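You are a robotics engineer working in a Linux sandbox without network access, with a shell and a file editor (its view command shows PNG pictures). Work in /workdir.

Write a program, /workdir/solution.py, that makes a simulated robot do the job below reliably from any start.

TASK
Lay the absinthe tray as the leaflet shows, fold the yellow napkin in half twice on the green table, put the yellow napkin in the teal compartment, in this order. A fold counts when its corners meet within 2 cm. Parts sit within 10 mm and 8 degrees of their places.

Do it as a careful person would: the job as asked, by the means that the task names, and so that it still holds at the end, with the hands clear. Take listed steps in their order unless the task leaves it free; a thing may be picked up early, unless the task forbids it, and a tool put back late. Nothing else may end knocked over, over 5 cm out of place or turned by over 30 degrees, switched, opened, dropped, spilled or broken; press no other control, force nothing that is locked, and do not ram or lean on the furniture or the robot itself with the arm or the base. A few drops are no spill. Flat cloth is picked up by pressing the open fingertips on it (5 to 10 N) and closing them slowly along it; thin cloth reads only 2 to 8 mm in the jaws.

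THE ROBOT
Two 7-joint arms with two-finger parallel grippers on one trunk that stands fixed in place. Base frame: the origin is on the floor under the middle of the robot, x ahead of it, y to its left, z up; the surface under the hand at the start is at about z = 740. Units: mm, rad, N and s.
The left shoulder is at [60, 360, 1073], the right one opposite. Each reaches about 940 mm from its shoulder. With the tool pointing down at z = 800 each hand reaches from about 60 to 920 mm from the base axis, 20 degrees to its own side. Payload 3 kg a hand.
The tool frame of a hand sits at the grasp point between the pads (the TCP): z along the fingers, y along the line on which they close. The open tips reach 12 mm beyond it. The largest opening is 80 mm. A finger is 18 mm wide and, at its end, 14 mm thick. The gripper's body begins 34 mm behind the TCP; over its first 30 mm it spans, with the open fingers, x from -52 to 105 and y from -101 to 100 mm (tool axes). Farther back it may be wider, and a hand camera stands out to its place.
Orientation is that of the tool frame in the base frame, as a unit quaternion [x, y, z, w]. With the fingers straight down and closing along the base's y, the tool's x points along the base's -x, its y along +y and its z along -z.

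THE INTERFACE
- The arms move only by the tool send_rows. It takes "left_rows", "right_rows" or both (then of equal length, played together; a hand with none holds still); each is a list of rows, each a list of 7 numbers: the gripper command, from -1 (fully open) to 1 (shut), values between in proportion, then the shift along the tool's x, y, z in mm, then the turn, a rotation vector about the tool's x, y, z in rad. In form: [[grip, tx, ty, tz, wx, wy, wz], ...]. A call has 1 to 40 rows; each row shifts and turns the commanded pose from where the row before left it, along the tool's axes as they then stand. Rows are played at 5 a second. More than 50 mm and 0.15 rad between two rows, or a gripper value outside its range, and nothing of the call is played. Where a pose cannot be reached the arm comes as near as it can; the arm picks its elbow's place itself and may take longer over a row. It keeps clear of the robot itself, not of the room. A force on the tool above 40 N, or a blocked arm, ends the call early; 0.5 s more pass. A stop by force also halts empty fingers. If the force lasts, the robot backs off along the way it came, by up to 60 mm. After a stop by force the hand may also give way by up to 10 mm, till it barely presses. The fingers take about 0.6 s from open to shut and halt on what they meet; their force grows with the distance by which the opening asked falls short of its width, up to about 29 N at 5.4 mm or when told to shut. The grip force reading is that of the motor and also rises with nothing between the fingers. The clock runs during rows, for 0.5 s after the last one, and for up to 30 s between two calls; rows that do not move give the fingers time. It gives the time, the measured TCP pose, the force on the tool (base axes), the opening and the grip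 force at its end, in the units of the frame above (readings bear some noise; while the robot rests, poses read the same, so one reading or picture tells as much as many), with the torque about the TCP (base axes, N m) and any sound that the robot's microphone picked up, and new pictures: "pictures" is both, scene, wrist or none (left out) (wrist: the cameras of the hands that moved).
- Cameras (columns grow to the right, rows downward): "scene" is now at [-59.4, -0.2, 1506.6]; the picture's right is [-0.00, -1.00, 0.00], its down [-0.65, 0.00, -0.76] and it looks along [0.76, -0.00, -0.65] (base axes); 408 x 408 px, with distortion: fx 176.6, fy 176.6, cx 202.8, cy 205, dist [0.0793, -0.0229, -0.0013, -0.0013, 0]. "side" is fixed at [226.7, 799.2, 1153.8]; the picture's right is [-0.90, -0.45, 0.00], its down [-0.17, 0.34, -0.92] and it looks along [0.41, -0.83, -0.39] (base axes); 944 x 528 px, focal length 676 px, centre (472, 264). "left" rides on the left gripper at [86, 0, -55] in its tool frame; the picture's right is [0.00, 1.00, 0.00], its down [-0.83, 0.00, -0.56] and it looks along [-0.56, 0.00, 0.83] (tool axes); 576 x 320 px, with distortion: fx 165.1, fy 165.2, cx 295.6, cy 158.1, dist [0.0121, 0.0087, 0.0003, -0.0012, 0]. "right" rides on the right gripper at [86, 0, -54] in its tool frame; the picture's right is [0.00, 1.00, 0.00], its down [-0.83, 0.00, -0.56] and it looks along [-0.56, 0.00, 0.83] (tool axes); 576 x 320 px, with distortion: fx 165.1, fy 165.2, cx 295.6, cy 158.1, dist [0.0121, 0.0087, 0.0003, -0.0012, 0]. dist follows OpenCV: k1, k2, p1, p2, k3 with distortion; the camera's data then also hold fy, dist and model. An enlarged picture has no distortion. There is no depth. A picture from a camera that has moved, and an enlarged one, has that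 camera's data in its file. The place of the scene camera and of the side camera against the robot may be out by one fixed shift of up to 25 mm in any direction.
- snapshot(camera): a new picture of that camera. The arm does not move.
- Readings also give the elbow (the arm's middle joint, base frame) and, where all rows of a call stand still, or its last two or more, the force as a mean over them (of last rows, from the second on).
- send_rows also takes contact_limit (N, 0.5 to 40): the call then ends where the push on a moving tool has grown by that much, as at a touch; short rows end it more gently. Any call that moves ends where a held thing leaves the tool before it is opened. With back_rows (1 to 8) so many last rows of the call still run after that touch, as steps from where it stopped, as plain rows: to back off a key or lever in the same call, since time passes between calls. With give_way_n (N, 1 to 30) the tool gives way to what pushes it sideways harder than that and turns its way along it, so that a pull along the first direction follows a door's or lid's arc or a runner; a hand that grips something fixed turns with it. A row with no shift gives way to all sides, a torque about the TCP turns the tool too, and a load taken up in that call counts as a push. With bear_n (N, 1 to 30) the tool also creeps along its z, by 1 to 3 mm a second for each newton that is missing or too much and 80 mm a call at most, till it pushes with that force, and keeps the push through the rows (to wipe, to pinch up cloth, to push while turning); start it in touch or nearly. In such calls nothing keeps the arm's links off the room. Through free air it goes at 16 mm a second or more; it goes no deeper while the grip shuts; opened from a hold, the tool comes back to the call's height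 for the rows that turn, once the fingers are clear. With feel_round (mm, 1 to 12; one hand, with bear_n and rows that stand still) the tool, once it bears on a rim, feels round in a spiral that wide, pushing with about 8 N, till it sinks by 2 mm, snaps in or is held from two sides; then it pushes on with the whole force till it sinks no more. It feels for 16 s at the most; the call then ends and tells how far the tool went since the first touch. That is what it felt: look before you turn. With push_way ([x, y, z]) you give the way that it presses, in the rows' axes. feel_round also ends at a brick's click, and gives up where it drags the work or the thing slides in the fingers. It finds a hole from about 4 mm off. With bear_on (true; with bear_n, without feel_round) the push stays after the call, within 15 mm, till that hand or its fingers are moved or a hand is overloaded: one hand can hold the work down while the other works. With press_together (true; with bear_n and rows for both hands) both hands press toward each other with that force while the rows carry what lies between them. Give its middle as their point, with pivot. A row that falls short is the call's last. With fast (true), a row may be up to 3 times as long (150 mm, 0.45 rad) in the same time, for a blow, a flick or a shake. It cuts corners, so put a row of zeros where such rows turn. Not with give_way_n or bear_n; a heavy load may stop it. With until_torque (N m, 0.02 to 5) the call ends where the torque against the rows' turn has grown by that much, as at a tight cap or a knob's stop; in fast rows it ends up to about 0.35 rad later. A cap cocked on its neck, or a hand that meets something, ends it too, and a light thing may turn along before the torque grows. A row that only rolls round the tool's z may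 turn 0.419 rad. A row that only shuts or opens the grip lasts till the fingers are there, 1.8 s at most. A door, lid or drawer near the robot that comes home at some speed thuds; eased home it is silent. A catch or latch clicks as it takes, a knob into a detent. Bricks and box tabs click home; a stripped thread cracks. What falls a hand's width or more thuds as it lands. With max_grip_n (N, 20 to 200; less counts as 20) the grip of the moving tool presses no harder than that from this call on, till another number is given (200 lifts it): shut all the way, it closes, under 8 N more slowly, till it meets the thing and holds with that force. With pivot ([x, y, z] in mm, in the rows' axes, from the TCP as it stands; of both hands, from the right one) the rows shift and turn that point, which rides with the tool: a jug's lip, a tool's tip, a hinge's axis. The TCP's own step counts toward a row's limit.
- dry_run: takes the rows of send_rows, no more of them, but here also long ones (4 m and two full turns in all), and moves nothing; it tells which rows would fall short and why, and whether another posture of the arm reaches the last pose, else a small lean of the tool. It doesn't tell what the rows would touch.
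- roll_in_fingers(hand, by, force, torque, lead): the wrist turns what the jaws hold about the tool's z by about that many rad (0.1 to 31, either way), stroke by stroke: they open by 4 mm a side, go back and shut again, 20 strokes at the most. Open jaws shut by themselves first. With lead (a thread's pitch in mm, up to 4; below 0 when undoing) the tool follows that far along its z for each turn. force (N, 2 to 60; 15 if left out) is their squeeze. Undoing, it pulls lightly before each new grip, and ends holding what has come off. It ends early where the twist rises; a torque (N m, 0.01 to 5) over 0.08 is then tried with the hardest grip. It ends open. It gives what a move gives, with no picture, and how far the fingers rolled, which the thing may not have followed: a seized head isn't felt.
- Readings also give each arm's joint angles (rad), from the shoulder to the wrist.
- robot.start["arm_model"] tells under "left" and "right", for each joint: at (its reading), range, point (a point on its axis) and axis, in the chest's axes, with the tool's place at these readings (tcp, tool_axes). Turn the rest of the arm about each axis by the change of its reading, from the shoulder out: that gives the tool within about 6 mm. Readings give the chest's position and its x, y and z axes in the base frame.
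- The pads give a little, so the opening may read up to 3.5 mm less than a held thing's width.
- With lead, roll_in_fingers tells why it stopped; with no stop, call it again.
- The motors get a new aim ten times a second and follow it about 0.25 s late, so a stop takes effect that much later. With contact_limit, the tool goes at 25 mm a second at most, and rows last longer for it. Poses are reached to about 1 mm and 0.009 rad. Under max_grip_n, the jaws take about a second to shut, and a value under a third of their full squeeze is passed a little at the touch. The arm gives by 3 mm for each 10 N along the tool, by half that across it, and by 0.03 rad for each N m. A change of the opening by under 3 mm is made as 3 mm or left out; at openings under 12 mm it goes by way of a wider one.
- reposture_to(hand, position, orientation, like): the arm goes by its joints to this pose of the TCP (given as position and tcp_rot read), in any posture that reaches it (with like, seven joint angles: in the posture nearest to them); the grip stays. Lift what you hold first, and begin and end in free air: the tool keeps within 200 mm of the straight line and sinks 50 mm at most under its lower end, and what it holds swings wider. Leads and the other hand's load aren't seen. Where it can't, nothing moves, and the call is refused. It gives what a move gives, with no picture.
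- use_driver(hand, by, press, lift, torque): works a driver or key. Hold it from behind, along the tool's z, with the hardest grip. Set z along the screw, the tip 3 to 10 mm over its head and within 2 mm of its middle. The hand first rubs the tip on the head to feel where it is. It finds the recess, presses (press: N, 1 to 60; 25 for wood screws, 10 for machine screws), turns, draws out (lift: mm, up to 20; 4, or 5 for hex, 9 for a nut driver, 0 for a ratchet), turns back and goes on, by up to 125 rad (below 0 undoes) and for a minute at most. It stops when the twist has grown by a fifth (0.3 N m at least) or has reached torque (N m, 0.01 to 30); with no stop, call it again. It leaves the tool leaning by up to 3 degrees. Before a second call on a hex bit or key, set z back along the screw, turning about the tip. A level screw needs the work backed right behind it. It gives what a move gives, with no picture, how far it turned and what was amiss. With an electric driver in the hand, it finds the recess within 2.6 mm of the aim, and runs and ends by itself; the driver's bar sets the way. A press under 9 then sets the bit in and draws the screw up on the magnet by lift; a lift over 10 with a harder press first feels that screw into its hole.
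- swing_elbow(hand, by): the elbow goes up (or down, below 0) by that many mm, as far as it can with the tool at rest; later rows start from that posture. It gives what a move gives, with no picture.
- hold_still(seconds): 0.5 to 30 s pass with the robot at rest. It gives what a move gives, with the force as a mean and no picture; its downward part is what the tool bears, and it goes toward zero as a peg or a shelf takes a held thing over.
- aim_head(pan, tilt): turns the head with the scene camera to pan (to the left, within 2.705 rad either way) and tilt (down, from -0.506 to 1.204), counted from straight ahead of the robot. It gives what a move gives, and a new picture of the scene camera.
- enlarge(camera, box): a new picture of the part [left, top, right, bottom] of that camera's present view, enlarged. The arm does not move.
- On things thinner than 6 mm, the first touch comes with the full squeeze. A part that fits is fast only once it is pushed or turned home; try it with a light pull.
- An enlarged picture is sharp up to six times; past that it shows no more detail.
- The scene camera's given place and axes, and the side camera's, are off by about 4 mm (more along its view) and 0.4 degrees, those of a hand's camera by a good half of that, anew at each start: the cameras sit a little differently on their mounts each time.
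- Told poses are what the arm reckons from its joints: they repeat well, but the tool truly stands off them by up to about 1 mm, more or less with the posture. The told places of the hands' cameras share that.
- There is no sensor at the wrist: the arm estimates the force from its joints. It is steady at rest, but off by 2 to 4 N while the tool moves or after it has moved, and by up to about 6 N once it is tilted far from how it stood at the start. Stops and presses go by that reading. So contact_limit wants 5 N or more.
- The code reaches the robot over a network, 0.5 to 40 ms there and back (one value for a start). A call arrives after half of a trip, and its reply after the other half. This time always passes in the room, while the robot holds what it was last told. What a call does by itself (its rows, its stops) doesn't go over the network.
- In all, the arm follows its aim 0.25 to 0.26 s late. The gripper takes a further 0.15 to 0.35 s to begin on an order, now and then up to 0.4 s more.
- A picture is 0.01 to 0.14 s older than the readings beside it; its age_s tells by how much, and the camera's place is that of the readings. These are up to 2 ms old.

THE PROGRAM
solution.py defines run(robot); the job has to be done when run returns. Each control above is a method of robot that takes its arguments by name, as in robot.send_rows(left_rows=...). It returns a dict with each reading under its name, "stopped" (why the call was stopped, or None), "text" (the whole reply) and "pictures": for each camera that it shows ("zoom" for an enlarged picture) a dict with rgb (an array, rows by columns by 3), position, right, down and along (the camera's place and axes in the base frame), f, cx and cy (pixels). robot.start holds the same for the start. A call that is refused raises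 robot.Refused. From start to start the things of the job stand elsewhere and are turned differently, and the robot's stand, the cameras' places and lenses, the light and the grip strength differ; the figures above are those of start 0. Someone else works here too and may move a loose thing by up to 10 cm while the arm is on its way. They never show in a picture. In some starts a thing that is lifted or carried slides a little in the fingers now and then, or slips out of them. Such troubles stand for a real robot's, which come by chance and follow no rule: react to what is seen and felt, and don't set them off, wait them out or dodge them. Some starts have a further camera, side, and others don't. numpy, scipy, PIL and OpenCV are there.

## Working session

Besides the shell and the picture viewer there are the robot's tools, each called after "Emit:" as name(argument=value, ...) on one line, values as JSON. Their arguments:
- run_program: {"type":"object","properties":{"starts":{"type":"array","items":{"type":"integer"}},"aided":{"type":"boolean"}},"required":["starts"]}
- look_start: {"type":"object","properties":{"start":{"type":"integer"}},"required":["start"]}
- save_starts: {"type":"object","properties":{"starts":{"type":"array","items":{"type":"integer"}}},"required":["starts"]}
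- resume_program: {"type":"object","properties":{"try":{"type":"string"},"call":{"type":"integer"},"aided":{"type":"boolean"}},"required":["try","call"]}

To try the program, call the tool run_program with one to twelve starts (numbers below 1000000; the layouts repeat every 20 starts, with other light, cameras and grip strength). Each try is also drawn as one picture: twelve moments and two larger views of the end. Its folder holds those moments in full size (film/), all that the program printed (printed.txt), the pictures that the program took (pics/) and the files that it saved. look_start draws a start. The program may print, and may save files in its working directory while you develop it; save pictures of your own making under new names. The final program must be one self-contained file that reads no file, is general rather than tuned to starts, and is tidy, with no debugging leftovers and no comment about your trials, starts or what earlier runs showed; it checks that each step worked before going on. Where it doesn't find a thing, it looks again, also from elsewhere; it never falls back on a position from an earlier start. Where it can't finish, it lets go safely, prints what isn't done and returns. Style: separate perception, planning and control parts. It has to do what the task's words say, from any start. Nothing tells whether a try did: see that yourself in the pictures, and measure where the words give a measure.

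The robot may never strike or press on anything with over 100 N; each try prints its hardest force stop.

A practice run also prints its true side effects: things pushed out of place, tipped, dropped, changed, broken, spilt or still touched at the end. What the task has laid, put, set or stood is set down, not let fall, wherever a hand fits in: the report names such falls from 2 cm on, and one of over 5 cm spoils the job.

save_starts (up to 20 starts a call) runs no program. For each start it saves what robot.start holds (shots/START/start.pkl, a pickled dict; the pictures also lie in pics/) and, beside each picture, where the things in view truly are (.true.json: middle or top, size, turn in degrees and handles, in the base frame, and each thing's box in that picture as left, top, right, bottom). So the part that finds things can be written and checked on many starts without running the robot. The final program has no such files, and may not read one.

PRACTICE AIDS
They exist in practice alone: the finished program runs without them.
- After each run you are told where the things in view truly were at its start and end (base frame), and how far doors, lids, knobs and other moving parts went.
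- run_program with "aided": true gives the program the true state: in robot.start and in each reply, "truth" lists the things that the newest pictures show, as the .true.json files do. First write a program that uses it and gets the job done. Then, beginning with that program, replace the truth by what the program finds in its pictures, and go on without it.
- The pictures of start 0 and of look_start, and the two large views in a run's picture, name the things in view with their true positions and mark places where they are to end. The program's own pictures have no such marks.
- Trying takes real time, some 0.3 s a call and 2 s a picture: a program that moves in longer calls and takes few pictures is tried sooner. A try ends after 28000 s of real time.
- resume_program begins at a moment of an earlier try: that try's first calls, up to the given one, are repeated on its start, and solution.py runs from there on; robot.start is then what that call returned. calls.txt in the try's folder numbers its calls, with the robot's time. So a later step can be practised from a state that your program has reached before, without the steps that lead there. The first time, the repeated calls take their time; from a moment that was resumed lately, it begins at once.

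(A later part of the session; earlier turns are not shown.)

```bash
cd /workdir; cat src/6_cloth.py
```

```text
class NapkinFolder:
    """Folds the napkin twice and takes it to the tray."""

    def __init__(self, worker):
        self.worker, self.arms, self.eyes = worker, worker.arms, worker.eyes
        self.scene, self.planner = worker.scene, ClothPlanner(worker.planner)

    def look_at_napkin(self, hand, yaw, height):
        self.worker.look_from_above(hand, self.eyes.napkin.mean(axis=0), yaw, height)

    def holds(self, way):
        """The frame midway between the hands, and their poses in it."""
        poses = {hand: self.arms.pose(hand) for hand in HANDS}
        frame = np.array([*(poses['left'] + poses['right'])[:3] / 2, way])
        return frame, {hand: seen_from(frame, pose) for hand, pose in poses.items()}

    def postures(self):
        return {hand: (self.arms.pose(hand), self.arms.angles(hand)) for hand in HANDS}

    def carry(self, frames, holds, **options):
        self.arms.move(pair_paths(frames, holds), slack=12, **options)

    def let_go(self):
        self.arms.jaws(HANDS, 30, jaw_step=15, rest=0)
        self.arms.nudge({hand: UP * 60 for hand in HANDS})
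        self.arms.nudge({hand: UP * 120 for hand in HANDS})

    def check_pinches(self, least):
        """Lets the cloth down again unless each hand has enough of it."""
        if any(self.arms.opening(hand) < thickness for hand, thickness in least.items()):
            self.arms.nudge({hand: UP * (TABLE + 18 - self.arms.pose(hand)[2]) for hand in HANDS},
                            step=10)
            self.let_go()
            return False
        return True

    def slide_flat(self, corners, slide):
        """Draws the flat napkin sideways under the open fingertips."""
        arms, hand = self.arms, 'left' if slide > 0 else 'right'
        frame, holds = self.planner.side_pinches(corners)
        pose = wound(hand, placed(frame, holds[hand]))
        self.worker.park(OTHER[hand])
        self.worker.travel(hand, shifted(pose, UP * 50), 80)
        arms.move({hand: [shifted(pose, UP * 6)]}, step=25, rest=2)
        arms.press(hand, 5, TABLE + 13.5)
        arms.nudge({hand: slide * heading(frame[3] + math.pi / 2)}, step=8, bear_n=5)
        arms.nudge({hand: UP * 80}, step=20)
        self.eyes.napkin = corners + [0, slide, 0]

    def fold_first(self):
        arms = self.arms
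        self.look_at_napkin('left', 0, 380)
        corners = self.eyes.flat_napkin('left')
        slide = self.planner.room_making(corners)
        if slide:
            self.slide_flat(corners, slide)
            return False
        frame, holds = self.planner.side_pinches(corners)
        for hand, path in pair_paths([shifted(frame, UP * 190)], holds).items():
            self.worker.travel(hand, path[0], 60)
        frame, holds = self.planner.side_pinches(self.eyes.napkin_sides())
        laying = placed(self.planner.first_lane(holds, self.postures()), self.planner.FIRST_LAYING)
        self.carry([shifted(frame, UP * 50), shifted(frame, UP * 4)], holds, step=30)
        arms.wait(HANDS, 6, bear_n=7)
        arms.jaws(HANDS, 0, jaw_step=4, rest=0, bear_n=7)
        arms.wait(HANDS, 3)
        frame, holds = self.holds(frame[3])
        arms.nudge({hand: UP * 30 for hand in HANDS}, step=15)
        if not self.check_pinches({'left': 0.5, 'right': 0.5}):
            return False
        hanging = shifted(frame, UP * 172)
        self.carry([hanging], holds, step=15)
        self.carry([(hanging + laying[0]) / 2, laying[0]], holds, step=20, turn=0.08, rest=3)
        self.carry(laying[1:], holds, step=48)
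        self.let_go()
        self.eyes.napkin = placed(laying[-1], lattice((-130, 20), (-150, 150), (-18,)))
        return True

    def pinch_up(self, hand, pose, opening, forces):
        """Pinches the strip, pressing harder each time, till the jaws hold both of its layers."""
        arms = self.arms
        for force in forces:
            arms.play({hand: [np.append(shifted(pose, UP * 19), opening)]}, step=11, rest=2)
            arms.press(hand, force, TABLE + 15.4)
            arms.jaws([hand], 0, jaw_step=4, rest=3)
            if arms.opening(hand) > FOUR_LAYERS:
                break

    def pinch_crease(self, strip):
        """Pinches up a ridge at the open edges, then takes that ridge at the first crease too."""
        arms, pinches = self.arms, self.planner.crease_pinches(strip)
        across = heading(strip[3])
        self.worker.travel('left', shifted(pinches['left'], UP * 150 - 60 * across), 60)
        self.worker.travel('right', shifted(pinches['right'], UP * 150 + 40 * across), 46)
        for heights in ((60, 82), (24, 41)):
            arms.move({hand: [shifted(pinches[hand], UP * z)] for hand, z in zip(HANDS, heights)},
                      step=30)
        self.pinch_up('left', pinches['left'], 60, (7, 9, 11))
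        arms.nudge({'left': UP * 28.5}, step=10, rest=2)
        self.pinch_up('right', pinches['right'], 46, (3, 5, 7))
        arms.nudge({'right': UP * 1.5})
        height = arms.pose('right')[2] + 25 - strip[2]
        arms.play({hand: [shifted(pose, UP * height)] for hand, pose in pinches.items()}, step=10)

    def fold_second(self):
        arms = self.arms
        self.look_at_napkin('left', self.planner.FIRST_WAY, 260)
        strip = self.eyes.strip('left', self.planner.FIRST_WAY)
        self.pinch_crease(strip)
        if not self.check_pinches({'left': 1.0, 'right': 1.0}):
            return False
        way, across = strip[3] + math.pi / 2, heading(strip[3])
        frame, holds = self.holds(way)
        hanging = placed(frame, (-20, 0, TABLE + 190.5 - frame[2], 0))
        self.carry([hanging], holds, step=15, rest=2)
        arms.nudge({'left': -12 * across, 'right': 12 * across}, step=1, contact_limit=5)
        frame, holds = self.holds(way)
        end = self.planner.second_lane(holds, self.postures())
        for attempt, swerve in enumerate(SWERVES):
            laying = placed(end, self.planner.swerving(swerve))
            if attempt:
                lifting = placed(end, [(-105, -15, 100, 0), (-155, -swerve, 185, 0)])
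                self.carry([*lifting, laying[0]], holds, step=25, rest=3)
                for hand in HANDS:
                    arms.unwind(hand, stride=0.15)
            else:
                self.carry(laying[:1], holds, step=20, turn=0.07, rest=3)
            self.carry(laying[1:], holds, step=15)
            loose = self.eyes.loose_tips(placed(end, (-130, 65, -14)))
            if np.linalg.norm(loose - loose[:, None], axis=-1).max() < 13 + attempt / 2:
                break
        self.let_go()
        self.eyes.napkin = placed(end, lattice((-135, 15), (-85, 65), (-12,)))
        return True

    def push_to_edge(self):
        """Slides the folded napkin, by its closed corner, till the loose corners overhang."""
        arms, aim = self.arms, self.scene['table'][0] - 36
        self.look_at_napkin('right', 0, 300)
        loose, closed = self.eyes.folded_napkin('right')
        if loose[0] < aim + 6:
            return loose
        back = unit(closed - loose)
        pose = pose_at((*closed[:2], TABLE + 13.5), bearing(back))
        self.worker.travel('right', shifted(pose, 8 * back + UP * 50), 44)
        arms.move({'right': [shifted(pose, 8 * back + UP * 8)]}, step=25)
        arms.move({'right': [shifted(pose, 8 * back)]}, step=4)
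        offset = loose - self.eyes.loose_tips(loose)[0]
        pose = shifted(pose, -13 * back)
        for most in (300, 25, 10):
            missing = min(most, (loose[0] - aim) / back[0])
            if missing < 3:
                break
            pose, loose = shifted(pose, -missing * back), loose - missing * back
            arms.move({'right': [pose]}, step=8)
            seen = self.eyes.loose_tips(loose)[0] + offset
            if distance(seen, loose) < 40:
                loose = seen
        arms.move({'right': [shifted(pose, 15 * back), shifted(pose, 15 * back + UP * 100)]}, step=20)
        self.eyes.napkin = np.array([loose, pose[:3]])
        return loose

    def clamp(self, loose):
        """Takes all four loose corners at the table's edge; False if they are missed."""
        arms = self.arms
        lookout = pose_at((self.scene['table'][0] + 25, loose[1], TABLE + 150), math.pi / 2)
        self.worker.travel('right', lookout, 80)
        tip = self.eyes.overhang('right', loose * [1, 1, 0] + UP * (TABLE + 1))
        if tip[0] > self.scene['table'][0] - 25:
            return False
        for lean in np.array([32, 27, 22, 19]) * DEG:
            approach, closing = self.planner.edge_clamp(tip, lean)
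            if arms.can_follow('right', approach + closing):
                break
        else:
            raise Trouble('the napkin cannot be reached at the edge of the table')
        arms.move({'right': approach}, step=25)
        arms.play({'right': closing}, step=4, jaw_step=6)
        arms.jaws(['right'], 0, rest=4)
        if arms.opening('right') > 2.5:
            return True
        arms.play({'right': closing[::-1] + approach[::-1]}, step=10, jaw_step=10)
        return False

    def stow(self):
        arms, path = self.arms, self.planner.tray_laying()
        if not self.clamp(self.push_to_edge()):
            return False
        arms.move({'right': self.planner.peeling(arms.pose('right'))}, step=15, rest=2, slack=15)
        self.worker.travel('right', path[0], load=self.planner.HANGING, step=25)
        arms.wait(['right'], 3)
        if not arms.holds('right'):
            raise Trouble('the napkin has slipped from the fingers')
        arms.move({'right': path[1:]}, step=15, slack=10)
        arms.play({'right': [np.append(path[-1], 76)]}, rest=4)
        arms.play({'right': [shifted(path[-1], UP * 60)]}, step=10)
        self.worker.look_from_above('right', placed(self.scene['tray'], COMPARTMENT), 0, 320)
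        if not self.eyes.napkin_in_tray('right'):
            raise Unfinished('the napkin is not seen lying within the compartment')
        return True


def run(robot):
    worker = Worker(robot)
    layer, folder = TrayLayer(worker), NapkinFolder(worker)
    steps = [('laying the tray', layer.lay_next, 40),
             ('the first fold', folder.fold_first, 6),
             ('the second fold', folder.fold_second, 4),
             ('putting the napkin in the teal compartment', folder.stow, 4)]
    try:
        worker.survey()
        while steps:
            worker.persist(*steps[0][1:])
            steps.pop(0)
    except (Unfinished, robot.Refused) as reason:
        print(f"Not done: {', '.join(step[0] for step in steps)} ({reason})")
    worker.let_go_safely()
```

```bash
cd /workdir; cat src/4_control.py; cat dev/trace.py; cat dev/v1.py
```

```text
# ======================================================================== control

class Arms:
    """Turns paths into rows. A path is a list of poses, each with or without a jaw opening."""

    def __init__(self, robot):
        self.robot = robot
        self.reading = robot.start
        self.asked = {hand: self.opening(hand) for hand in HANDS}
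        self.linkages = {hand: Linkage(hand, robot.start) for hand in HANDS}

    def pose(self, hand):
        turn = Rotation.from_quat(self.reading[hand + '_tcp_rot']) * Rotation.from_euler('y', math.pi)
        angles = turn.as_euler('ZYX') * [1, -1, -1]
        return wound(hand, [*self.reading[hand + '_position'], *angles])

    def opening(self, hand):
        return self.reading[hand + '_opening']

    def holds(self, hand):
        return self.asked[hand] < 1 and self.opening(hand) > 0.5

    def angles(self, hand):
        return np.array(self.reading[hand + '_joint angles'])

    def play(self, paths, step=45, turn=0.14, jaw_step=80, rest=0, **options):
        """Plays the paths of one or both hands in step; returns why they were stopped, or None."""
        lines = {}
        for hand, path in paths.items():
            line = [np.append(self.pose(hand), self.asked[hand])]
            for pose in path:
                line.append(np.append(pose, line[-1][6])[:7])
            lines[hand] = np.array(line)
        counts = np.max([np.maximum(step_counts(line, step, turn),
                                    np.ceil(np.abs(np.diff(line[:, 6])) / jaw_step).astype(int))
                         for line in lines.values()], axis=0)
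        rows = {hand: self.rows(np.vstack([line[0], divided(line, counts), *[line[-1]] * rest]))
                for hand, line in lines.items()}
        for first in range(0, counts.sum() + rest, 40):
            chunk = {hand + '_rows': rows[hand][first:first + 40] for hand in rows}
            self.reading = self.robot.send_rows(**chunk, **options)
            for hand in rows:
                self.asked[hand] = 40 * (1 - chunk[hand + '_rows'][-1][0])
            if self.reading['stopped']:
                return self.reading['stopped']
        return None

    @staticmethod
    def rows(line):
        axes = tool_axes(line)
        shifts = np.einsum('kji,kj->ki', axes[:-1], np.diff(line[:, :3], axis=0))
        turns = Rotation.from_matrix(np.einsum('kji,kjl->kil', axes[:-1], axes[1:])).as_rotvec()
        return np.column_stack([np.clip(1 - line[1:, 6] / 40, -1, 1), shifts, turns]).tolist()

    def move(self, paths, slack=5, **options):
        """As play, for moves that have to arrive."""
        stopped = self.play(paths, **options)
        if stopped:
            self.wait(paths, 5)  # fingers that have lost their hold shut meanwhile
            raise Trouble(stopped)
        for hand, path in paths.items():
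            if np.linalg.norm(self.pose(hand)[:3] - path[-1][:3]) > slack:
                raise Trouble(f'the {hand} hand fell short')

    def nudge(self, shifts, **options):
        return self.play({hand: [shifted(self.pose(hand), by)] for hand, by in shifts.items()},
                         **options)

    def jaws(self, hands, opening, jaw_step=80, rest=2, **options):
        """Opens or shuts the fingers in place; a first touch may end a call, so it is repeated."""
        for _ in range(3):
            if not self.play({hand: [np.append(self.pose(hand), opening)] for hand in hands},
                             jaw_step=jaw_step, rest=rest, **options):
                break

    def wait(self, hands, rows, **options):
        self.nudge({hand: np.zeros(3) for hand in hands}, rest=rows - 1, **options)

    def press(self, hand, force, touch):
        """Presses down with a force, which the arm's give of about 2 N per mm tells best."""
        start = self.pose(hand)[2]
        depth = start - touch + 0.8
        self.nudge({hand: -UP * depth}, step=3, rest=2)
        given = depth - (start - self.pose(hand)[2])
        self.nudge({hand: -UP * (force / 2 - given)}, rest=2)

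    def reposture(self, hand, pose, like):
        try:
            self.reading = self.robot.reposture_to(
                hand=hand, position=pose[:3].tolist(), like=like.tolist(),
                orientation=Rotation.from_matrix(tool_axes(pose)).as_quat().tolist())
        except self.robot.Refused:
            return False
        return True

    def unwind(self, hand, stride=0.3):
        """Long moves wind an arm toward the ends of its joints; this takes the twist out."""
        pose, reached, linkage = self.pose(hand), self.angles(hand), self.linkages[hand]
        for posture in linkage.unwinding(reached, *linkage.forward(reached)[:2]):
            if np.abs(posture - reached).max() > stride:
                reached = posture
                if not self.reposture(hand, pose, posture):
                    break

    def can_follow(self, hand, path):
        line = np.array([np.append(self.pose(hand), 80), *path])
        reply = self.robot.dry_run(**{hand + '_rows': self.rows(line)})
        return 'fall short' not in reply['text']


# ---- dev tracing
import pickle, os, time, traceback
KEYS = dict(carafe='carafe', saucer='saucer', glass='glass', spoon='slotted spoon', cube='cube', rest='rest', tray='tray', leaflet='leaflet', table='table', napkin='napkin')
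def log(*a):
    open('log.txt', 'a').write(' '.join(np.array2string(x, precision=1, suppress_small=True, separator=',').replace(' ', '').replace('\n', '') if isinstance(x, np.ndarray) else '%.2f' % x if isinstance(x, float) else str(x) for x in a) + ' #%d\n' % getattr(DEV, 'calls', 0))
def true_frames(truth):
    out = {}
    for t in truth or []:
        for k, e in KEYS.items():
            if not t['name'].endswith(e): continue
            if k == 'napkin': out[k] = np.array(t['own_corners']); out['napkin_c'] = np.array(t['centre']); continue
            if k == 'table': out[k] = np.array([t['top'][0] - 350, t['top'][1], 740, 0.]); continue
            yaw = t['yaw'] * DEG + dict(spoon=math.pi, rest=math.pi / 2, leaflet=math.pi / 2).get(k, 0)
            f = np.array([*t['centre'][:2], t['foot_top_z'][0], wrap(yaw)])
            if k == 'leaflet': f = placed(f, (-96.5, 0, 0, 0))
            out[k] = f
    return out
class DEV: truth = {}; n = 0; w = None; tag = ''; raw = []
def variant(tag):
    for i in range(999):
        try: os.mkdir('/tmp/var_%s_%d' % (tag, i)); return i
        except FileExistsError: pass
def hook(cls, name, before=None, after=None):
    f = getattr(cls, name)
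    def g(self, *a, **k):
        if before: before(self, *a, **k)
        t = time.process_time(); r = f(self, *a, **k); DEV.cpu = time.process_time() - t
        if after: after(self, r, *a, **k)
        return r
    setattr(cls, name, g)
def _shoot(self, box):
    r = self.robot.enlarge(camera=self.name, box=list(map(float, box))); z = dict(r['pictures']['zoom']); DEV.raw = r.get('truth') or []; DEV.truth.update(true_frames(DEV.raw))
    os.makedirs('v', exist_ok=True); z['rgb'] = cv2.imencode('.png', z['rgb'])[1]; hand = self.name in HANDS
    pickle.dump(dict(pic=z, hand=self.name, tag=DEV.tag, truth=dict(DEV.truth), seen=list(true_frames(DEV.raw)), raw=DEV.raw, pose=self.stance()[0] if hand else None, opening=self.stance()[1] if hand else None, scene={k: v.copy() for k, v in DEV.w.scene.items()}), open('v/%03d_%s.pkl' % (DEV.n, DEV.tag), 'wb')); DEV.n += 1
    return r['pictures']['zoom']
Camera.shoot = _shoot
def err(name, f):
    if name not in DEV.truth: return f
    d = f - DEV.truth[name]; d[3] = wrap(d[3], 2 * math.pi / SYMMETRY.get(name, 2 if name == 'rest' else 1)) / DEG * (SYMMETRY.get(name) != 24)
    return d * [1, name != 'table', 1, 1]
def nap(tag, *more):
    if 'napkin' not in DEV.truth: return log('NAP', tag, *more)
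    C = DEV.truth['napkin']; L = seen_from([*C.mean(0), bearing(DEV.truth['napkin_c'] - C.mean(0)) + 45 * DEG], C)
    log('NAP', tag, 'S %.1f' % max(np.linalg.norm(a - b) for a in C for b in C), L[[0, 3, 2, 1], :2].round().astype(int), *more)
_locate = locate
def locate(name, *a):
    DEV.m = _locate(name, *a); return DEV.m
def settag(t): return lambda s, *a, **k: setattr(DEV, 'tag', t + ('_' + a[1] if t in ('find', 'hover') else ''))
for n_, t_ in dict(glance='survey', look_at='find', has_moved='hover', flat_napkin='flat', napkin_sides='side', strip='strip', loose_tips='tips', folded_napkin='folded', overhang='over', napkin_in_tray='end').items(): hook(Eyes, n_, settag(t_))
hook(Worker, '__init__', after=lambda s, r, *a: setattr(DEV, 'w', s))
hook(Eyes, 'confirm', after=lambda s, r, name, views, frame, reach, *a, **k: log('  see' if r else '  MISS', name, len(views), reach, 'fit', DEV.m.fit, 'err', err(name, DEV.m.frame), 'moved %.0f' % distance(frame, DEV.m.frame)))
hook(Eyes, 'recognise', after=lambda s, r, name, views: log('  rec' if r else '  NOTFOUND', name, 'fit', DEV.m.fit, 'err', err(name, s.scene.get(name, DEV.m.frame)), 'cpu', DEV.cpu))
hook(Eyes, 'has_moved', after=lambda s, r, hand, name: log('  HASMOVED' if r else '  stays', name, 'best', DEV.m.fit, err(name, DEV.m.frame), 'open', DEV.w.arms.opening(hand)))
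hook(Eyes, 'napkin_sides', after=lambda s, r: log('NAP sides err', (r - DEV.truth.get('napkin', 0))[:, :2]))
hook(Eyes, 'strip', after=lambda s, r, *a: log('NAP strip', r[3] / DEG, seen_from(r, DEV.truth['napkin'])[[0, 3, 2, 1], :2].round().astype(int) if 'napkin' in DEV.truth else ''))
hook(Eyes, 'loose_tips', after=lambda s, r, p: nap('tips', 'seen %.1f' % np.linalg.norm(r - r[:, None], axis=-1).max(), 'n', len(r), 'x-F %.0f' % (r[0, 0] - s.scene['table'][0])))
hook(Eyes, 'folded_napkin', after=lambda s, r, *a: nap('folded'))
hook(Eyes, 'overhang', after=lambda s, r, *a: nap('over', 'hang %.0f' % (s.scene['table'][0] - r[0]), 'Ferr', err('table', s.scene['table'])[0]))
hook(Eyes, 'napkin_in_tray', after=lambda s, r, *a: nap('end', r, 'centre', (seen_from(DEV.truth['tray'], DEV.truth['napkin_c']) - COMPARTMENT) if 'napkin' in DEV.truth else '', 't', DEV.w.arms.reading['time_s']))
hook(NapkinFolder, 'check_pinches', before=lambda s, *a: log('NAP pinch', s.arms.opening('left'), s.arms.opening('right')))
hook(NapkinFolder, 'clamp', after=lambda s, r, *a: log('NAP clamp', r, s.arms.opening('right'), 'lean %.0f' % (s.arms.pose('right')[5] / DEG), 'F', np.array(s.arms.reading['right_contact_force'])))
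hook(Planner, 'next_transfer', after=lambda s, m, name, n: log('PLAN', name, m.hand, 'cost %.1f' % m.cost, 'spot', m.spot, 'yaw %.0f pitch %.0f rel roll %.0f spin %.0f' % (wrap(m.grasp[3] + s.scene[name][3]) / DEG, m.grasp[4] / DEG, m.release[5] / DEG, m.spin / DEG), 'cpu %.1f' % DEV.cpu))
def _played(self, r, paths, **kw):
    for h, p in paths.items():
        e = self.pose(h)[:3] - p[-1][:3]
        if (r or np.linalg.norm(e) > 4) and 'bear_n' not in kw: log('  STOP', h, str(r)[:70], e, self.pose(h), self.angles(h), [t[:150] for t in self.reading['text'].split('\n') if 'short' in t])
hook(Arms, 'play', after=_played)
hook(Arms, 'reposture', after=lambda s, r, hand, pose, like: r or log('  REFUSED reposture', hand, pose))
def _inspected(s, r, move):
    n = move.name; T = DEV.truth
    e = seen_from(T['tray'], T[n]) - [*PLACES[n], 0] if n in T else np.zeros(4); e[3] = wrap(e[3], 2 * math.pi / SYMMETRY[n]) / DEG * (SYMMETRY[n] < 24)
    log('LAID' if r else 'OFF', n, 'misfit', float(s.planner.misfit(n)), 'true', e, 't', s.arms.reading['time_s'])
hook(TrayLayer, 'inspect', after=_inspected)
hook(ClothPlanner, 'lane', after=lambda s, r, *a: log('LANE F', s.scene['table'][0], r[:2], 'cpu %.1f' % DEV.cpu))
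_print = print
def print(*a, **k): _print(*a, **k); log('PRINT', *a)
hook(Arms, 'press', before=lambda s, hand, force, touch: log('NAP press', hand, force))
hook(NapkinFolder, 'pinch_up', after=lambda s, r, hand, *a: log('NAP took', hand, s.arms.opening(hand)))
hook(TrayLayer, 'measure_tray', before=lambda s: setattr(DEV, 'tag', 'rings'))
def hang(tag, s):
    DEV.tag = 'hang'; s.eyes.head.look(s.arms.pose('right')[:3] - UP * 80, 300); p = s.arms.pose('right')
    if 'napkin_c' in DEV.truth: log('NAP', tag, 'centre in hand', seen_from(p[:4], DEV.truth['napkin_c']), 'corners', seen_from(p[:4], DEV.truth['napkin'].mean(0)), 'lean', p[4:] / DEG)
def _wait(s, r, hands, rows, **k):
    if DEV.calls and list(hands) == ['right'] and s.opening('right') < 12 and 'cube' in DEV.w.laid + DEV.skip: hang('hanging', DEV.w); hang('hanging', DEV.w)
DEV.skip = []
hook(Arms, 'wait', after=_wait)
def _clamped(s, r, *a):
    if r and 'napkin' in DEV.truth: log('NAP diagonal %.1f' % (bearing(DEV.truth['napkin_c'] - DEV.truth['napkin'].mean(0)) / DEG), 'off %.1f' % (DEV.truth['napkin'].mean(0)[1] - s.arms.pose('right')[1]))
hook(NapkinFolder, 'clamp', after=_clamped)
def _laid(s, r, *a):
    if 'napkin' not in DEV.truth: return
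    f = placed(DEV.truth['tray'], (*COMPARTMENT, 0)); c = seen_from(f, DEV.truth['napkin'].mean(0)); f[3] += round((bearing(c) - 45 * DEG) / (90 * DEG)) * 90 * DEG + 45 * DEG
    log('NAP lies centre', seen_from(f, DEV.truth['napkin_c']), 'corners', seen_from(f, DEV.truth['napkin'].mean(0)), 'way %.0f' % (wrap(f[3]) / DEG))
hook(Eyes, 'napkin_in_tray', after=_laid)
REPLAY = None
class Tape:
    """Records replies; with REPLAY = (folder, n) the first n calls are answered from that folder's tape."""
    def __init__(s, robot):
        s.robot, s.Refused, s.out, s.n = robot, robot.Refused, open('tape.pkl', 'wb'), 0
        s.src = REPLAY and open(REPLAY[0] + '/tape.pkl', 'rb'); s.start = s.keep(s.read() if REPLAY else robot.start)
    def read(s):
        r = pickle.load(s.src)
        if isinstance(r, dict):
            for p in r.get('pictures', {}).values(): p['rgb'] = cv2.imdecode(p['rgb'], 1)
        return r
    def keep(s, r):
        c = r if isinstance(r, str) else {**r, 'pictures': {k: {**p, 'rgb': cv2.imencode('.png', p['rgb'])[1]} for k, p in (r.get('pictures') or {}).items()}}
        pickle.dump(c, s.out); s.out.flush(); return r
    def __getattr__(s, name):
        def call(**kw):
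            s.n += 1; DEV.calls = s.n
            if REPLAY and s.n <= REPLAY[1]: r = s.read()
            else:
                try: r = getattr(s.robot, name)(**kw)
                except s.Refused as e: r = str(e)
            if isinstance(s.keep(r), str): raise s.Refused(r)
            return r
        return call
DEV.calls = 0
_run = run
def run(robot):
    try:
        if 'setup' in globals(): setup()
        _run(robot if os.path.isdir('/tmp/fake') and os.getcwd().startswith('/tmp/fake') else Tape(robot))
    except Exception: log(traceback.format_exc()); print('EXC')
def setup():
    v = variant('v1a')
    SECOND_BIAS[:] = [(-6, -6), (-9, -9), (-6, -3)][v % 3]; SWERVES[0] = (30, 38)[v // 3 % 2]
    log('VARIANT', SECOND_BIAS, SWERVES[0])
```

```bash
cd /workdir; cat src/1_geometry.py src/2_perception.py
```

```text
# ======================================================================== geometry

def unit(vector):
    return np.asarray(vector, float) / np.linalg.norm(vector)


def heading(angle):
    return np.array([math.cos(angle), math.sin(angle), 0.0])


def bearing(vector):
    return math.atan2(vector[1], vector[0])


def wrap(angle, period=2 * math.pi):
    return (angle + period / 2) % period - period / 2


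def distance(a, b):
    """Distance as seen from above."""
    return math.hypot(a[0] - b[0], a[1] - b[1])


def pose_at(point, yaw=0.0, pitch=0.0, roll=0.0):
    return np.array([*point[:3], yaw, pitch, roll], float)


def shifted(pose, by):
    moved = np.array(pose, float)
    moved[..., :3] += by
    return moved


def placed(frame, local):
    """Points, frames or poses given in a thing's frame, in the base frame."""
    local = np.asarray(local, float)
    cos, sin = math.cos(frame[3]), math.sin(frame[3])
    world = local.copy()
    world[..., 0] = cos * local[..., 0] - sin * local[..., 1]
    world[..., 1] = sin * local[..., 0] + cos * local[..., 1]
    world[..., :4] += np.asarray(frame)[:min(4, local.shape[-1])]
    return world


def seen_from(frame, world):
    """The inverse of placed."""
    local = np.array(world, float)
    local[..., :3] -= frame[:3]
    return placed((0, 0, 0, -frame[3]), local)


def tool_axes(poses):
    """Rotation matrices of poses. Pitch leans the hand to its camera, roll to its +y side."""
    angles = np.asarray(poses)[..., 3:6]
    turns = Rotation.from_euler('ZYX', angles.reshape(-1, 3) * [1, -1, 1] + [0, math.pi, 0])
    return turns.as_matrix().reshape(angles.shape[:-1] + (3, 3))


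def shoulder(hand):
    return np.array([60.0, 360.0 * SIDE[hand], 1073.0])


def wrist_twist(hand, poses):
    """How far the last joint stands from the middle of its range."""
    arm = poses[..., :3] - shoulder(hand)
    return poses[..., 3] - np.arctan2(arm[..., 1], arm[..., 0]) + SIDE[hand] * math.pi / 4


def wound(hand, poses):
    """The same poses, with whole turns added so that the yaw lies in the wrist's range."""
    poses = np.array(poses, float)
    twist = wrist_twist(hand, poses)
    poses[..., 3] += wrap(twist) - twist
    return poses


def divided(poses, counts):
    """The points of a broken line after its first, with each leg cut into so many steps."""
    return np.concatenate([np.linspace(a, b, n + 1)[1:]
                           for a, b, n in zip(poses, poses[1:], counts)])


def step_counts(poses, step, turn):
    legs = np.diff(poses, axis=0)
    need = np.maximum(np.linalg.norm(legs[:, :3], axis=1) / step,
                      np.abs(legs[:, 3:6]).sum(axis=1) / turn)
    return np.maximum(1, np.ceil(need)).astype(int)


def ring(radius, z, count):
    angles = np.linspace(0, 2 * math.pi, count, endpoint=False)
    return np.stack([radius * np.cos(angles), radius * np.sin(angles), np.full(count, z)], axis=1)


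def lattice(*ranges):
    return np.array(list(itertools.product(*ranges)), float)


# ======================================================================== perception

Layer = namedtuple('Layer', 'z lines colour weight', defaults=(None, 1))
Match = namedtuple('Match', 'fit frame')

# Tints are log(red / green), log(blue / green) and log(green), counted from those of the table.
COLOURS = {
    'green': ((0, 0, -0.1), (0.2, 0.2, 1.2)),
    'yellow': ((0.45, -0.88, 0.35), (0.3, 0.55, 1.3)),
    'white': ((0.28, 0.17, 0.9), (0.2, 0.2, 0.7)),
    'paper': ((0.28, 0.13, 0.6), (0.2, 0.2, 0.7)),
    'wood': ((0.56, -0.19, 0.2), (0.22, 0.22, 0.9)),
    'teal': ((-0.42, 0.33, 0), (0.3, 0.25, 1)),
    'steel': ((0.25, 0.15, 0.4), (0.3, 0.22, 2.5)),
}


def circle(radius, x=0, y=0):
    return (ring(radius, 0, 36)[[*range(36), 0], :2] + [x, y]).tolist()


def mirrored(half):
    """A closed outline from its half at positive y, given with x falling."""
    return [*half, *[(x, -y) for x, y in reversed(half)], half[0]]


def box(length, width, x=0, y=0):
    return np.add(mirrored([(length, width), (-length, width)]), [x, y]).tolist()


SPOON_OUTLINE = mirrored([(75.5, 0), (60, 10.8), (18, 19.6), (13, 19.6), (7, 17.6), (-10.5, 6),
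                          (-11, 4.1), (-71, 5.9), (-75.5, 2.5)])
RINGS = [circle(58.2, *LARGE_RING[:2]), circle(30.5, *SMALL_RING[:2])]

# What a camera above sees of each thing: level lines, counterclockwise round their colour.
MODELS = {
    'table': [Layer(0, [[(-8.7, 400), (-8.7, -400)]], 'green')],
    'leaflet': [Layer(1, [[(0, 210), (0, -210)]], 'paper'),
                Layer(9, [[(10, 210), (0, 210)], [(0, -210), (10, -210)]], 'paper', 0.5)],
    'tray': [Layer(6, [box(99, 98, *COMPARTMENT[:2])], 'teal', 0.5), Layer(6, RINGS, None, 2),
             Layer(21, [box(106, 171)])],
    'rest': [Layer(6, [box(120, 25)], 'wood')],
    'saucer': [Layer(15, [circle(50)], 'white'), Layer(18.5, [circle(53.8)])],
    'carafe': [Layer(107.5, [circle(11.6)], 'wood'), Layer(50, [circle(27)], None, 0.5),
               Layer(1, [circle(26.5)], None, 0.5)],
    'spoon': [Layer(2, [SPOON_OUTLINE], 'steel')],
    'cube': [Layer(16, [box(8, 8)], 'white'), Layer(16, [box(8, 8)]), Layer(0, [box(8, 8)])],
    'glass': [Layer(127.3, [circle(36.4)], None, 2), Layer(102, [circle(33.4)]),
              Layer(47, [circle(19.8)]), Layer(3, [circle(32.3)])],
}
HULLS = {'leaflet': [(x, y, 1.75 * x) for x in (0, 150) for y in (-212, 212)],
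         'saucer': ring(52, 15, 24)}
CELL = {'table': 3, 'leaflet': 5, 'tray': 6, 'rest': 5, 'saucer': 3, 'spoon': 3}  # else 2 mm
GOOD_FIT = {'table': 0.4, 'leaflet': 0.5, 'tray': 0.55, 'rest': 0.45, 'saucer': 0.5, 'carafe': 0.3,
            'spoon': 0.34, 'cube': 0.36, 'glass': 0.22}
PAD_CORNER = (8.1, 50.0, -4.9)  # of an open finger, where it is nearest to the camera
FINGER_OUTLINES = [[(-1, 13), (15, 13), (15, -8), (-1, -8)], [(7, -5), (17, -5), (34, -36), (14, -36)]]
PAD_EDGES = [(-13, -7.4), (0, 0), (0, -1.5), (10, -7.3)]  # as seen from 100 mm


def likeness(colour, tints):
    middle, spread = np.float32(COLOURS[colour])
    apart = (tints - middle) / spread
    return np.clip(2 - 1.5 * np.sqrt(np.einsum('ijk,ijk->ij', apart, apart)), 0, 1)


class Patch:
    """A level grid of square cells; its rows run along x and its columns along y."""

    def __init__(self, centre, reach, cell):
        self.half = np.ceil(np.broadcast_to(reach, 2) / cell).astype(int)
        self.origin, self.cell = np.asarray(centre)[:3] - [*self.half * cell, 0], cell
        self.size = tuple((2 * self.half[::-1] + 1).tolist())

    def points(self, rows, columns):
        return self.origin + self.cell * np.stack([rows, columns, 0 * rows], axis=-1)


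class View:
    """A picture without distortion, and the camera that took it."""

    def __init__(self, picture, place, axes):
        self.place, self.axes = np.asarray(place, float), axes
        f, cx, cy = picture['f'], picture['cx'] - 0.5, picture['cy'] - 0.5
        self.lens = np.array([[f, 0, cx], [0, f, cy], [0, 0, 1]])
        red, green, blue = np.log(picture['rgb'].astype('f4') + 6).transpose(2, 0, 1)
        self.tints = cv2.GaussianBlur(np.dstack([red - green, blue - green, green]), (0, 0), 0.7)
        self.clear = np.ones(green.shape, 'f4')

    def pixels(self, points):
        seen = (points - self.place) @ self.axes.T @ self.lens.T
        return seen[..., :2] / np.maximum(seen[..., 2:], 1)

    def rays(self, pixels):
        pixels = np.concatenate([pixels, np.ones_like(pixels[..., :1])], axis=-1)
        return pixels @ np.linalg.inv(self.lens).T @ self.axes

    def box(self, point, span):
        """The part of the picture, in its own proportions, that shows a span round a point."""
        size = np.array(self.clear.shape[::-1])
        depth = (point - self.place) @ self.axes[2]
        half = size / 2 * np.clip(span * self.lens[0, 0] / depth / size[1], 1 / 6, 1)
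        middle = np.clip(self.pixels(point), half, size - half)
        return [*middle - half, *middle + half]

    def hide(self, points):
        """Leaves out what lies behind the hull of the points."""
        hull = cv2.convexHull(np.clip(self.pixels(points), -1e4, 1e4).astype('i4'))
        cv2.fillConvexPoly(self.clear, hull, 0)

    def cross_out(self, name, frame):
        """Leaves out a thing that has been found, lest its edges pass for another's."""
        if name in HULLS:
            self.hide(placed(frame, HULLS[name]))
        for layer in MODELS[name]:
            for line in layer.lines:
                pixels = self.pixels(placed(frame, [(x, y, layer.z) for x, y in line]))
                cv2.polylines(self.clear, [np.clip(pixels, -1e4, 1e4).astype('i4')], False, 0, 5)

    def table_tint(self):
        red, blue, _ = self.tints.transpose(2, 0, 1)
        return self.tints[(red < -0.08) & (red > -0.45) & (blue < -0.15) & (blue > -0.6)]

    def plan(self, image, patch):
        """An image of this view laid onto a patch, and where the view covers it."""
        cells = np.column_stack([(0, patch.cell, 0), (patch.cell, 0, 0), patch.origin - self.place])
        mapping = self.lens @ self.axes @ cells
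        flags = cv2.INTER_LINEAR | cv2.WARP_INVERSE_MAP
        return (cv2.warpPerspective(image, mapping, patch.size, None, flags, cv2.BORDER_REPLICATE),
                cv2.warpPerspective(self.clear, mapping, patch.size, None, flags))

    def evidence(self, patch, colour):
        """Per cell: the doubled direction of any edge there, however faint, and the colour."""
        distance = abs(self.place[2] - patch.origin[2])
        fine = int(np.clip(round(patch.cell * self.lens[0, 0] / distance / 1.3), 1, 4))
        middle = patch.points(*patch.half)
        finer = Patch(middle, (patch.half * fine + fine // 2 - 0.01) * patch.cell / fine,
                      patch.cell / fine)
        tints, clear = self.plan(self.tints, finer)
        dx, dy = (cv2.Sobel(tints, -1, *order, scale=1 / 8) for order in ((0, 1), (1, 0)))
        xx, yy, xy = (np.einsum('ijk,ijk->ij', a, b) for a, b in ((dx, dx), (dy, dy), (dx, dy)))
        layers = np.dstack([xx - yy, 2 * xy, xx + yy, clear])
        layers = cv2.GaussianBlur(cv2.resize(layers, patch.size, interpolation=cv2.INTER_AREA),
                                  (0, 0), 0.7)
        clear = (layers[..., 3:] > 0.95).astype('f4')
        if not clear.any():
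            return 0, clear
        edges = layers[..., :2] / (layers[..., 2:3] + 4 * np.median(layers[..., 2:3][clear > 0]))
        shade = (cv2.resize(likeness(colour, tints), patch.size, interpolation=cv2.INTER_AREA)
                 if colour else 0 * clear)
        return np.dstack([edges, shade]) * clear, clear


def extent(layer):
    return np.linalg.norm(np.concatenate(layer.lines), axis=1).max()


def templates(layer, yaws, cell, half):
    """For each yaw, the evidence that a layer should leave, as weights per cell."""
    pieces = []
    for line in layer.lines:
        corners = np.array(line) @ [1, 1j] / cell
        counts = np.ceil(2 * np.abs(np.diff(corners))).astype(int)
        pieces.append(np.append(corners[0], divided(corners, counts)))
    middles = np.concatenate([(piece[1:] + piece[:-1]) / 2 for piece in pieces])
    steps = np.concatenate([np.diff(piece) for piece in pieces])
    shares = layer.weight * np.abs(steps) / np.abs(steps).sum()
    for turn in np.exp(1j * yaws):
        points, outward = middles * turn + half * (1 + 1j), -1j * turn * steps / np.abs(steps)
        marks = [(0, points, (outward ** 2).real), (1, points, (outward ** 2).imag)]
        if layer.colour:
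            marks += [(2, points - side * outward * max(1, 2 / cell), side) for side in (1, -1)]
        weights = np.zeros((2 * half + 1, 2 * half + 1, 3), 'f4')
        for kind, at, value in marks:
            np.add.at(weights, (np.rint(at.real).astype(int), np.rint(at.imag).astype(int), kind),
                      value * shares)
        yield weights


def search(model, views, frame, reach, turns, cell):
    """Where near a frame, and in which of the turns from it, a model fits the views best."""
    yaws, reach = frame[3] + np.asarray(turns, float), np.ceil(np.broadcast_to(reach, 2) / cell)
    fits = np.zeros((len(yaws), *(2 * reach + 1).astype(int)), 'f4')
    for layer in model:
        half = int((extent(layer) + 2) / cell) + 3
        patch = Patch(frame[:3] + UP * layer.z, (reach + half - 0.01) * cell, cell)
        found, cover = map(sum, zip(*(view.evidence(patch, layer.colour) for view in views)))
        found = np.zeros(3, 'f4') + found / np.maximum(cover, 1)
        for fit, weights in zip(fits, templates(layer, yaws, cell, half)):
            fit += cv2.matchTemplate(found, weights, cv2.TM_CCORR)
    fits /= sum(layer.weight * (2 if layer.colour else 1) for layer in model)
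    peak = np.array(np.unravel_index(fits.argmax(), fits.shape))
    low = np.maximum(peak - 3, 0)
    near = fits[tuple(slice(a, b + 4) for a, b in zip(low, peak))]
    turn, *cells = low + ndimage.center_of_mass(np.maximum(near - fits.max() * 0.9, 1e-9))
    return Match(float(fits.max()), np.array([*frame[:2] + (cells - reach) * cell, frame[2],
                                              np.interp(turn, range(len(yaws)), yaws)]))


def locate(name, views, frame, reach, swing):
    """The best match for a thing within a reach and a turn of a frame, coarse and then fine."""
    model, cell = MODELS[name], CELL.get(name, 2)
    swing = min(swing, math.pi / SYMMETRY.get(name, 1)) * (SYMMETRY.get(name) != 24)
    for cell in (cell, cell / 4):
        step = 1.2 * cell / max(map(extent, model))
        count = math.ceil(swing / step)
        match = search(model, views, frame, reach, step * np.arange(-count, count + 1), cell)
        frame, reach, swing = match.frame, np.minimum(reach, 2 * cell), min(swing, step)
    return match


def napkin_outline(views, centre, reach, cell=0.5):
    """The points round the largest yellow area near a centre and at its height."""
    patch = Patch(centre, reach, cell)
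    plans = [view.plan(likeness('yellow', view.tints), patch) for view in views]
    vote = sum((yellow - 0.5) * clear for yellow, clear in plans)
    mask = (cv2.GaussianBlur(vote, (0, 0), 1.3) > 0.01).astype('u1')
    contours = cv2.findContours(mask, cv2.RETR_EXTERNAL, cv2.CHAIN_APPROX_NONE)[0]
    if not any(cv2.contourArea(contour) * cell ** 2 > 1500 for contour in contours):
        return None
    columns, rows = max(contours, key=cv2.contourArea)[:, 0].T
    return patch.points(rows, columns)


def area(outline):
    return cv2.contourArea(outline[:, :2].astype('f4'))


def farthest(outline, way):
    """The tip of an outline in a direction."""
    along = outline @ heading(way)
    middle = outline[along > along.max() - 2].mean(axis=0)
    return middle + heading(way) * (along.max() - middle @ heading(way))


def corners_of(outline, way=0.0):
    """Near left, near right, far right and far left, looking along a way."""
    return np.array([farthest(outline, way + turn * DEG) for turn in (135, -135, -45, 45)])


def tips(outline):
    """The points at which an outline turns sharply round its area."""
    points = outline[:, 0] + 1j * outline[:, 1]
    turn = np.angle((np.roll(points, -9) - points) * (points - np.roll(points, 9)).conj())
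    return outline[(turn > 0.52) & (turn == ndimage.maximum_filter1d(turn, 9, mode='wrap'))]


class Camera:
    """The head's camera."""

    def __init__(self, robot, name):
        self.robot, self.name = robot, name
        self.whole, self.tint = robot.start['pictures'][name], np.zeros(3, 'f4')

    def shoot(self, box):
        return self.robot.enlarge(camera=self.name, box=list(map(float, box)))['pictures']['zoom']

    def view(self, picture):
        view = View(picture, picture['position'],
                    np.array([picture['right'], picture['down'], picture['along']]))
        view.tints -= self.tint
        return view

    def look(self, point, span):
        return self.view(self.shoot(self.view(self.whole).box(point, span)))

    def balance(self, views):
        """Counts all tints from that of the table in these views."""
        self.tint = np.median(np.concatenate([view.table_tint() for view in views]), axis=0)


class HandCamera(Camera):
    """A hand's camera. Its mount is a little off, so it is measured against the fingers."""

    def __init__(self, robot, arms, hand):
        super().__init__(robot, hand)
        told, pose = super().view(self.whole), arms.pose(hand)
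        self.arms, self.axes = arms, told.axes @ tool_axes(pose)
        self.place = (told.place - pose[:3]) @ tool_axes(pose)

    def calibrate(self, pictures):
        """Takes pictures in which the open fingers stand before changing ground."""
        views = [View(picture, 100 * UP, np.array([[0, 1, 0], [1, 0, 0], -UP]))
                 for picture in pictures]
        self.balance(views)
        ends = []
        for side in (1, -1):
            model = [Layer(0, [np.multiply(PAD_EDGES, (1, side))])]
            corner = search(model, views, np.array([44, 60 * side, 0, 0]), 9, [0], 0.4).frame
            ends.append(np.array([corner[1], corner[0], 100]))
        middle = (ends[0] + ends[1]) * PAD_CORNER[1] / (ends[0][0] - ends[1][0])
        self.place = np.multiply(PAD_CORNER, (1, 0, 1)) - middle @ self.axes

    def stance(self):
        return self.arms.pose(self.name), self.arms.opening(self.name)

    def view(self, picture, stance=None):
        """The view in a pose and with an opening, less the hand itself and the horizon."""
        pose, opening = stance or self.stance()
        axes = tool_axes(pose)
        view = View(picture, pose[:3] + axes @ self.place, self.axes @ axes.T)
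        view.tints -= self.tint
        for side, outline in itertools.product((1, -1), FINGER_OUTLINES):
            corners = [(x, (opening / 2 + y) * side, z) for x in (-12, 12) for y, z in outline]
            view.hide(pose[:3] + corners @ axes.T)
        view.hide(pose[:3] + lattice((-900, 16), (-900, 900), (-35,)) @ axes.T)
        grid = np.dstack(np.meshgrid(*map(np.arange, view.clear.shape[::-1]))).astype('f4')
        view.clear *= view.rays(grid)[..., 2] < -0.1
        return view


class Eyes:
    """Keeps the scene, a dict of frames by name, and measures the napkin."""

    def __init__(self, robot, arms):
        self.cameras = {hand: HandCamera(robot, arms, hand) for hand in HANDS}
        self.head = Camera(robot, 'scene')
        self.scene, self.napkin, self.shots = {}, None, {hand: [] for hand in HANDS}

    def glance(self, near):
        """Takes each hand's picture of the table under it, and one of what lies nearer."""
        for hand, camera in self.cameras.items():
            column = camera.whole['cx']
            for top in (2, 102) if near else (102,):
                picture = camera.shoot((column - 180, top, column + 180, top + 200))
                self.shots[hand].append((picture, camera.stance()))

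    def take_stock(self, laid):
        """Finds all but the laid parts in the glances taken; returns the names that it missed."""
        views, missed = [], []
        for hand, camera in self.cameras.items():
            shots, self.shots[hand] = self.shots[hand], []
            if not self.scene:
                camera.calibrate([picture for picture, _ in shots[1:]])
            views += [camera.view(*shot) for shot in shots]
        outline = napkin_outline(views, np.array([600, 0, TABLE + 1]), (450, 650), 2)
        if outline is None:
            missed.append('napkin')
        else:
            self.napkin = corners_of(outline)
        for name in MODELS:
            if name not in laid and not self.recognise(name, views):
                missed.append(name)
                continue
            for view in views:
                view.cross_out(name, self.scene[name])
        return missed

    def recognise(self, name, views):
        """Looks for a thing where it was last, and then everywhere."""
        known = self.scene.get(name)
        if known is not None and self.confirm(name, views, known, 12):
            if np.all(np.abs(self.scene[name] - known) < (5, 5, 1, 2 * DEG)):
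                self.scene[name] = known  # it may have been measured from nearer by
            return True
        front = self.scene.get('table', [370])[0]
        if name == 'table':
            searches = [((front, 0, TABLE), (220, 0), 0)]
        else:
            searches = [((front + 350, 0, TABLE), (350, 700), 0.25 if name == 'leaflet' else 4)]
        if name == 'spoon' and 'rest' in self.scene:
            searches.append((self.scene['rest'][:3] + UP * HEIGHT['rest'], 60, 4))
        match = max((locate(name, views, np.append(middle, 0), reach, swing)
                     for middle, reach, swing in searches), key=lambda match: match.fit)
        if name in PARTS and match.frame[2] == TABLE:
            match = locate(name, views, shifted(match.frame, UP * self.footing(match.frame)), 8, 0.1)
        return self.accept(name, match, lenient=True)

    def footing(self, frame):
        """How far the tray's floor raises a part that lies in that place."""
        _, _, length, width, _, floor = SOLIDS['tray'][0]
        x, y, _ = seen_from(self.scene.get('tray', np.zeros(4)), frame[:3])
        return floor * (abs(x) < length and abs(y) < width)

    def look(self, hand, point, span):
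        return self.cameras[hand].look(point, span)

    def look_at(self, hand, name, span):
        return self.look(hand, self.scene[name][:3] + UP * HEIGHT[name], span)

    def accept(self, name, match, lenient):
        good = match.fit > GOOD_FIT[name] * (0.7 if lenient else 1)
        if good:
            self.scene[name] = match.frame
        return good

    def confirm(self, name, views, frame, reach, swing=0.2, lenient=False):
        """Notes where a thing is, if it is seen within reach of a frame."""
        match = locate(name, views, frame, reach, swing * (name != 'table'))
        return self.accept(name, match, lenient)

    def has_moved(self, hand, name):
        """Whether a thing fits a hand's view clearly better elsewhere than where it was."""
        views, frame = [self.look(hand, self.scene[name][:3], 1000)], self.scene[name]
        here, best = locate(name, views, frame, 6, 0.04), locate(name, views, frame, 110, 0.3)
        return best.fit > max(here.fit + 0.12, 0.6 * GOOD_FIT[name])

    def outline(self, hand, point, span):
        outline = napkin_outline([self.look(hand, point, span)], point, 0.65 * span)
        if outline is None:
            raise Trouble('the napkin is not in sight')
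        return outline

    def flat_napkin(self, hand):
        """The corners of the whole napkin."""
        outline = self.outline(hand, self.napkin.mean(axis=0), 440)
        if not 0.9 < area(outline) / NAPKIN_SIDE ** 2 < 1.1:
            raise Trouble('the napkin is not seen lying flat')
        self.napkin = corners_of(outline)
        return self.napkin

    def napkin_sides(self):
        """The same corners, each seen by the hand that stands over its side."""
        corners = self.napkin.copy()
        for hand, side in zip(HANDS, ([0, 3], [1, 2])):
            corners[side] = corners_of(self.outline(hand, corners[side].mean(axis=0), 280))[side]
        if np.abs(corners - self.napkin).max() > 12:
            raise Trouble('the napkin has moved')
        return corners

    def strip(self, hand, way):
        """The frame mid on the open edges of the once folded napkin, with x to the crease."""
        corners = corners_of(self.outline(hand, self.napkin.mean(axis=0), 300), way)
        left, right = corners[:2]
        frame = np.append((left + right) / 2, bearing(left - right) - math.pi / 2)
        local = seen_from(frame, corners)
        if np.abs(local[2:, 0] - NAPKIN_SIDE / 2).max() > 16 or local[0, 1] > NAPKIN_SIDE / 2 + 10:
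            raise Unfinished('the corners of the first fold do not meet')
        return frame

    def loose_tips(self, point):
        """The napkin's visible tips at the corner nearest to the robot, as the head sees them."""
        view = self.head.look(point, 150)
        if not self.head.tint.any():
            self.head.balance([view])
            view.tints -= self.head.tint
        outline = napkin_outline([view], point, 110)
        if outline is None:
            return np.array([point])
        nearest = farthest(outline, math.pi)
        return np.array([nearest, *(tip for tip in tips(outline) if distance(tip, nearest) < 40)])

    def folded_napkin(self, hand):
        """The loose corners and the closed one; the latter from the sides, as it may be bent."""
        outline = self.outline(hand, self.napkin.mean(axis=0), 330)
        if not 0.2 < area(outline) / NAPKIN_SIDE ** 2 < 0.3:
            raise Unfinished('the napkin does not lie folded twice')
        loose = farthest(outline, math.pi)
        frame = np.append(loose, bearing(outline.mean(axis=0) - loose))
        local = seen_from(frame, outline)
        cuts = [local[np.abs(local[:, 0] - x) < 3, 1] for x in (130, 145, 160)]
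        left, right = np.mean([(cut.max(), cut.min()) for cut in cuts], axis=0)
        return loose, placed(frame, (145 + (left - right) / 2, (left + right) / 2, 0))

    def overhang(self, hand, point):
        """The tip of the loose corners; the table's edge is measured anew beside it."""
        views = [self.look(hand, point, 170)]
        self.scene['table'] = locate('table', views, self.scene['table'], (6, 0), 0).frame
        outline = napkin_outline(views, point, 100)
        if outline is None:
            raise Trouble('the napkin is not in sight')
        return farthest(outline, math.pi)

    def napkin_in_tray(self, hand):
        frame = placed(self.scene['tray'], (*COMPARTMENT, 0))
        outline = seen_from(frame, self.outline(hand, frame[:3] + UP * 4, 330))
        within = np.abs(outline[:, :2]).max(axis=1) < 104
        return within.mean() > 0.85 and 0.18 < area(outline) / NAPKIN_SIDE ** 2 < 0.3
```

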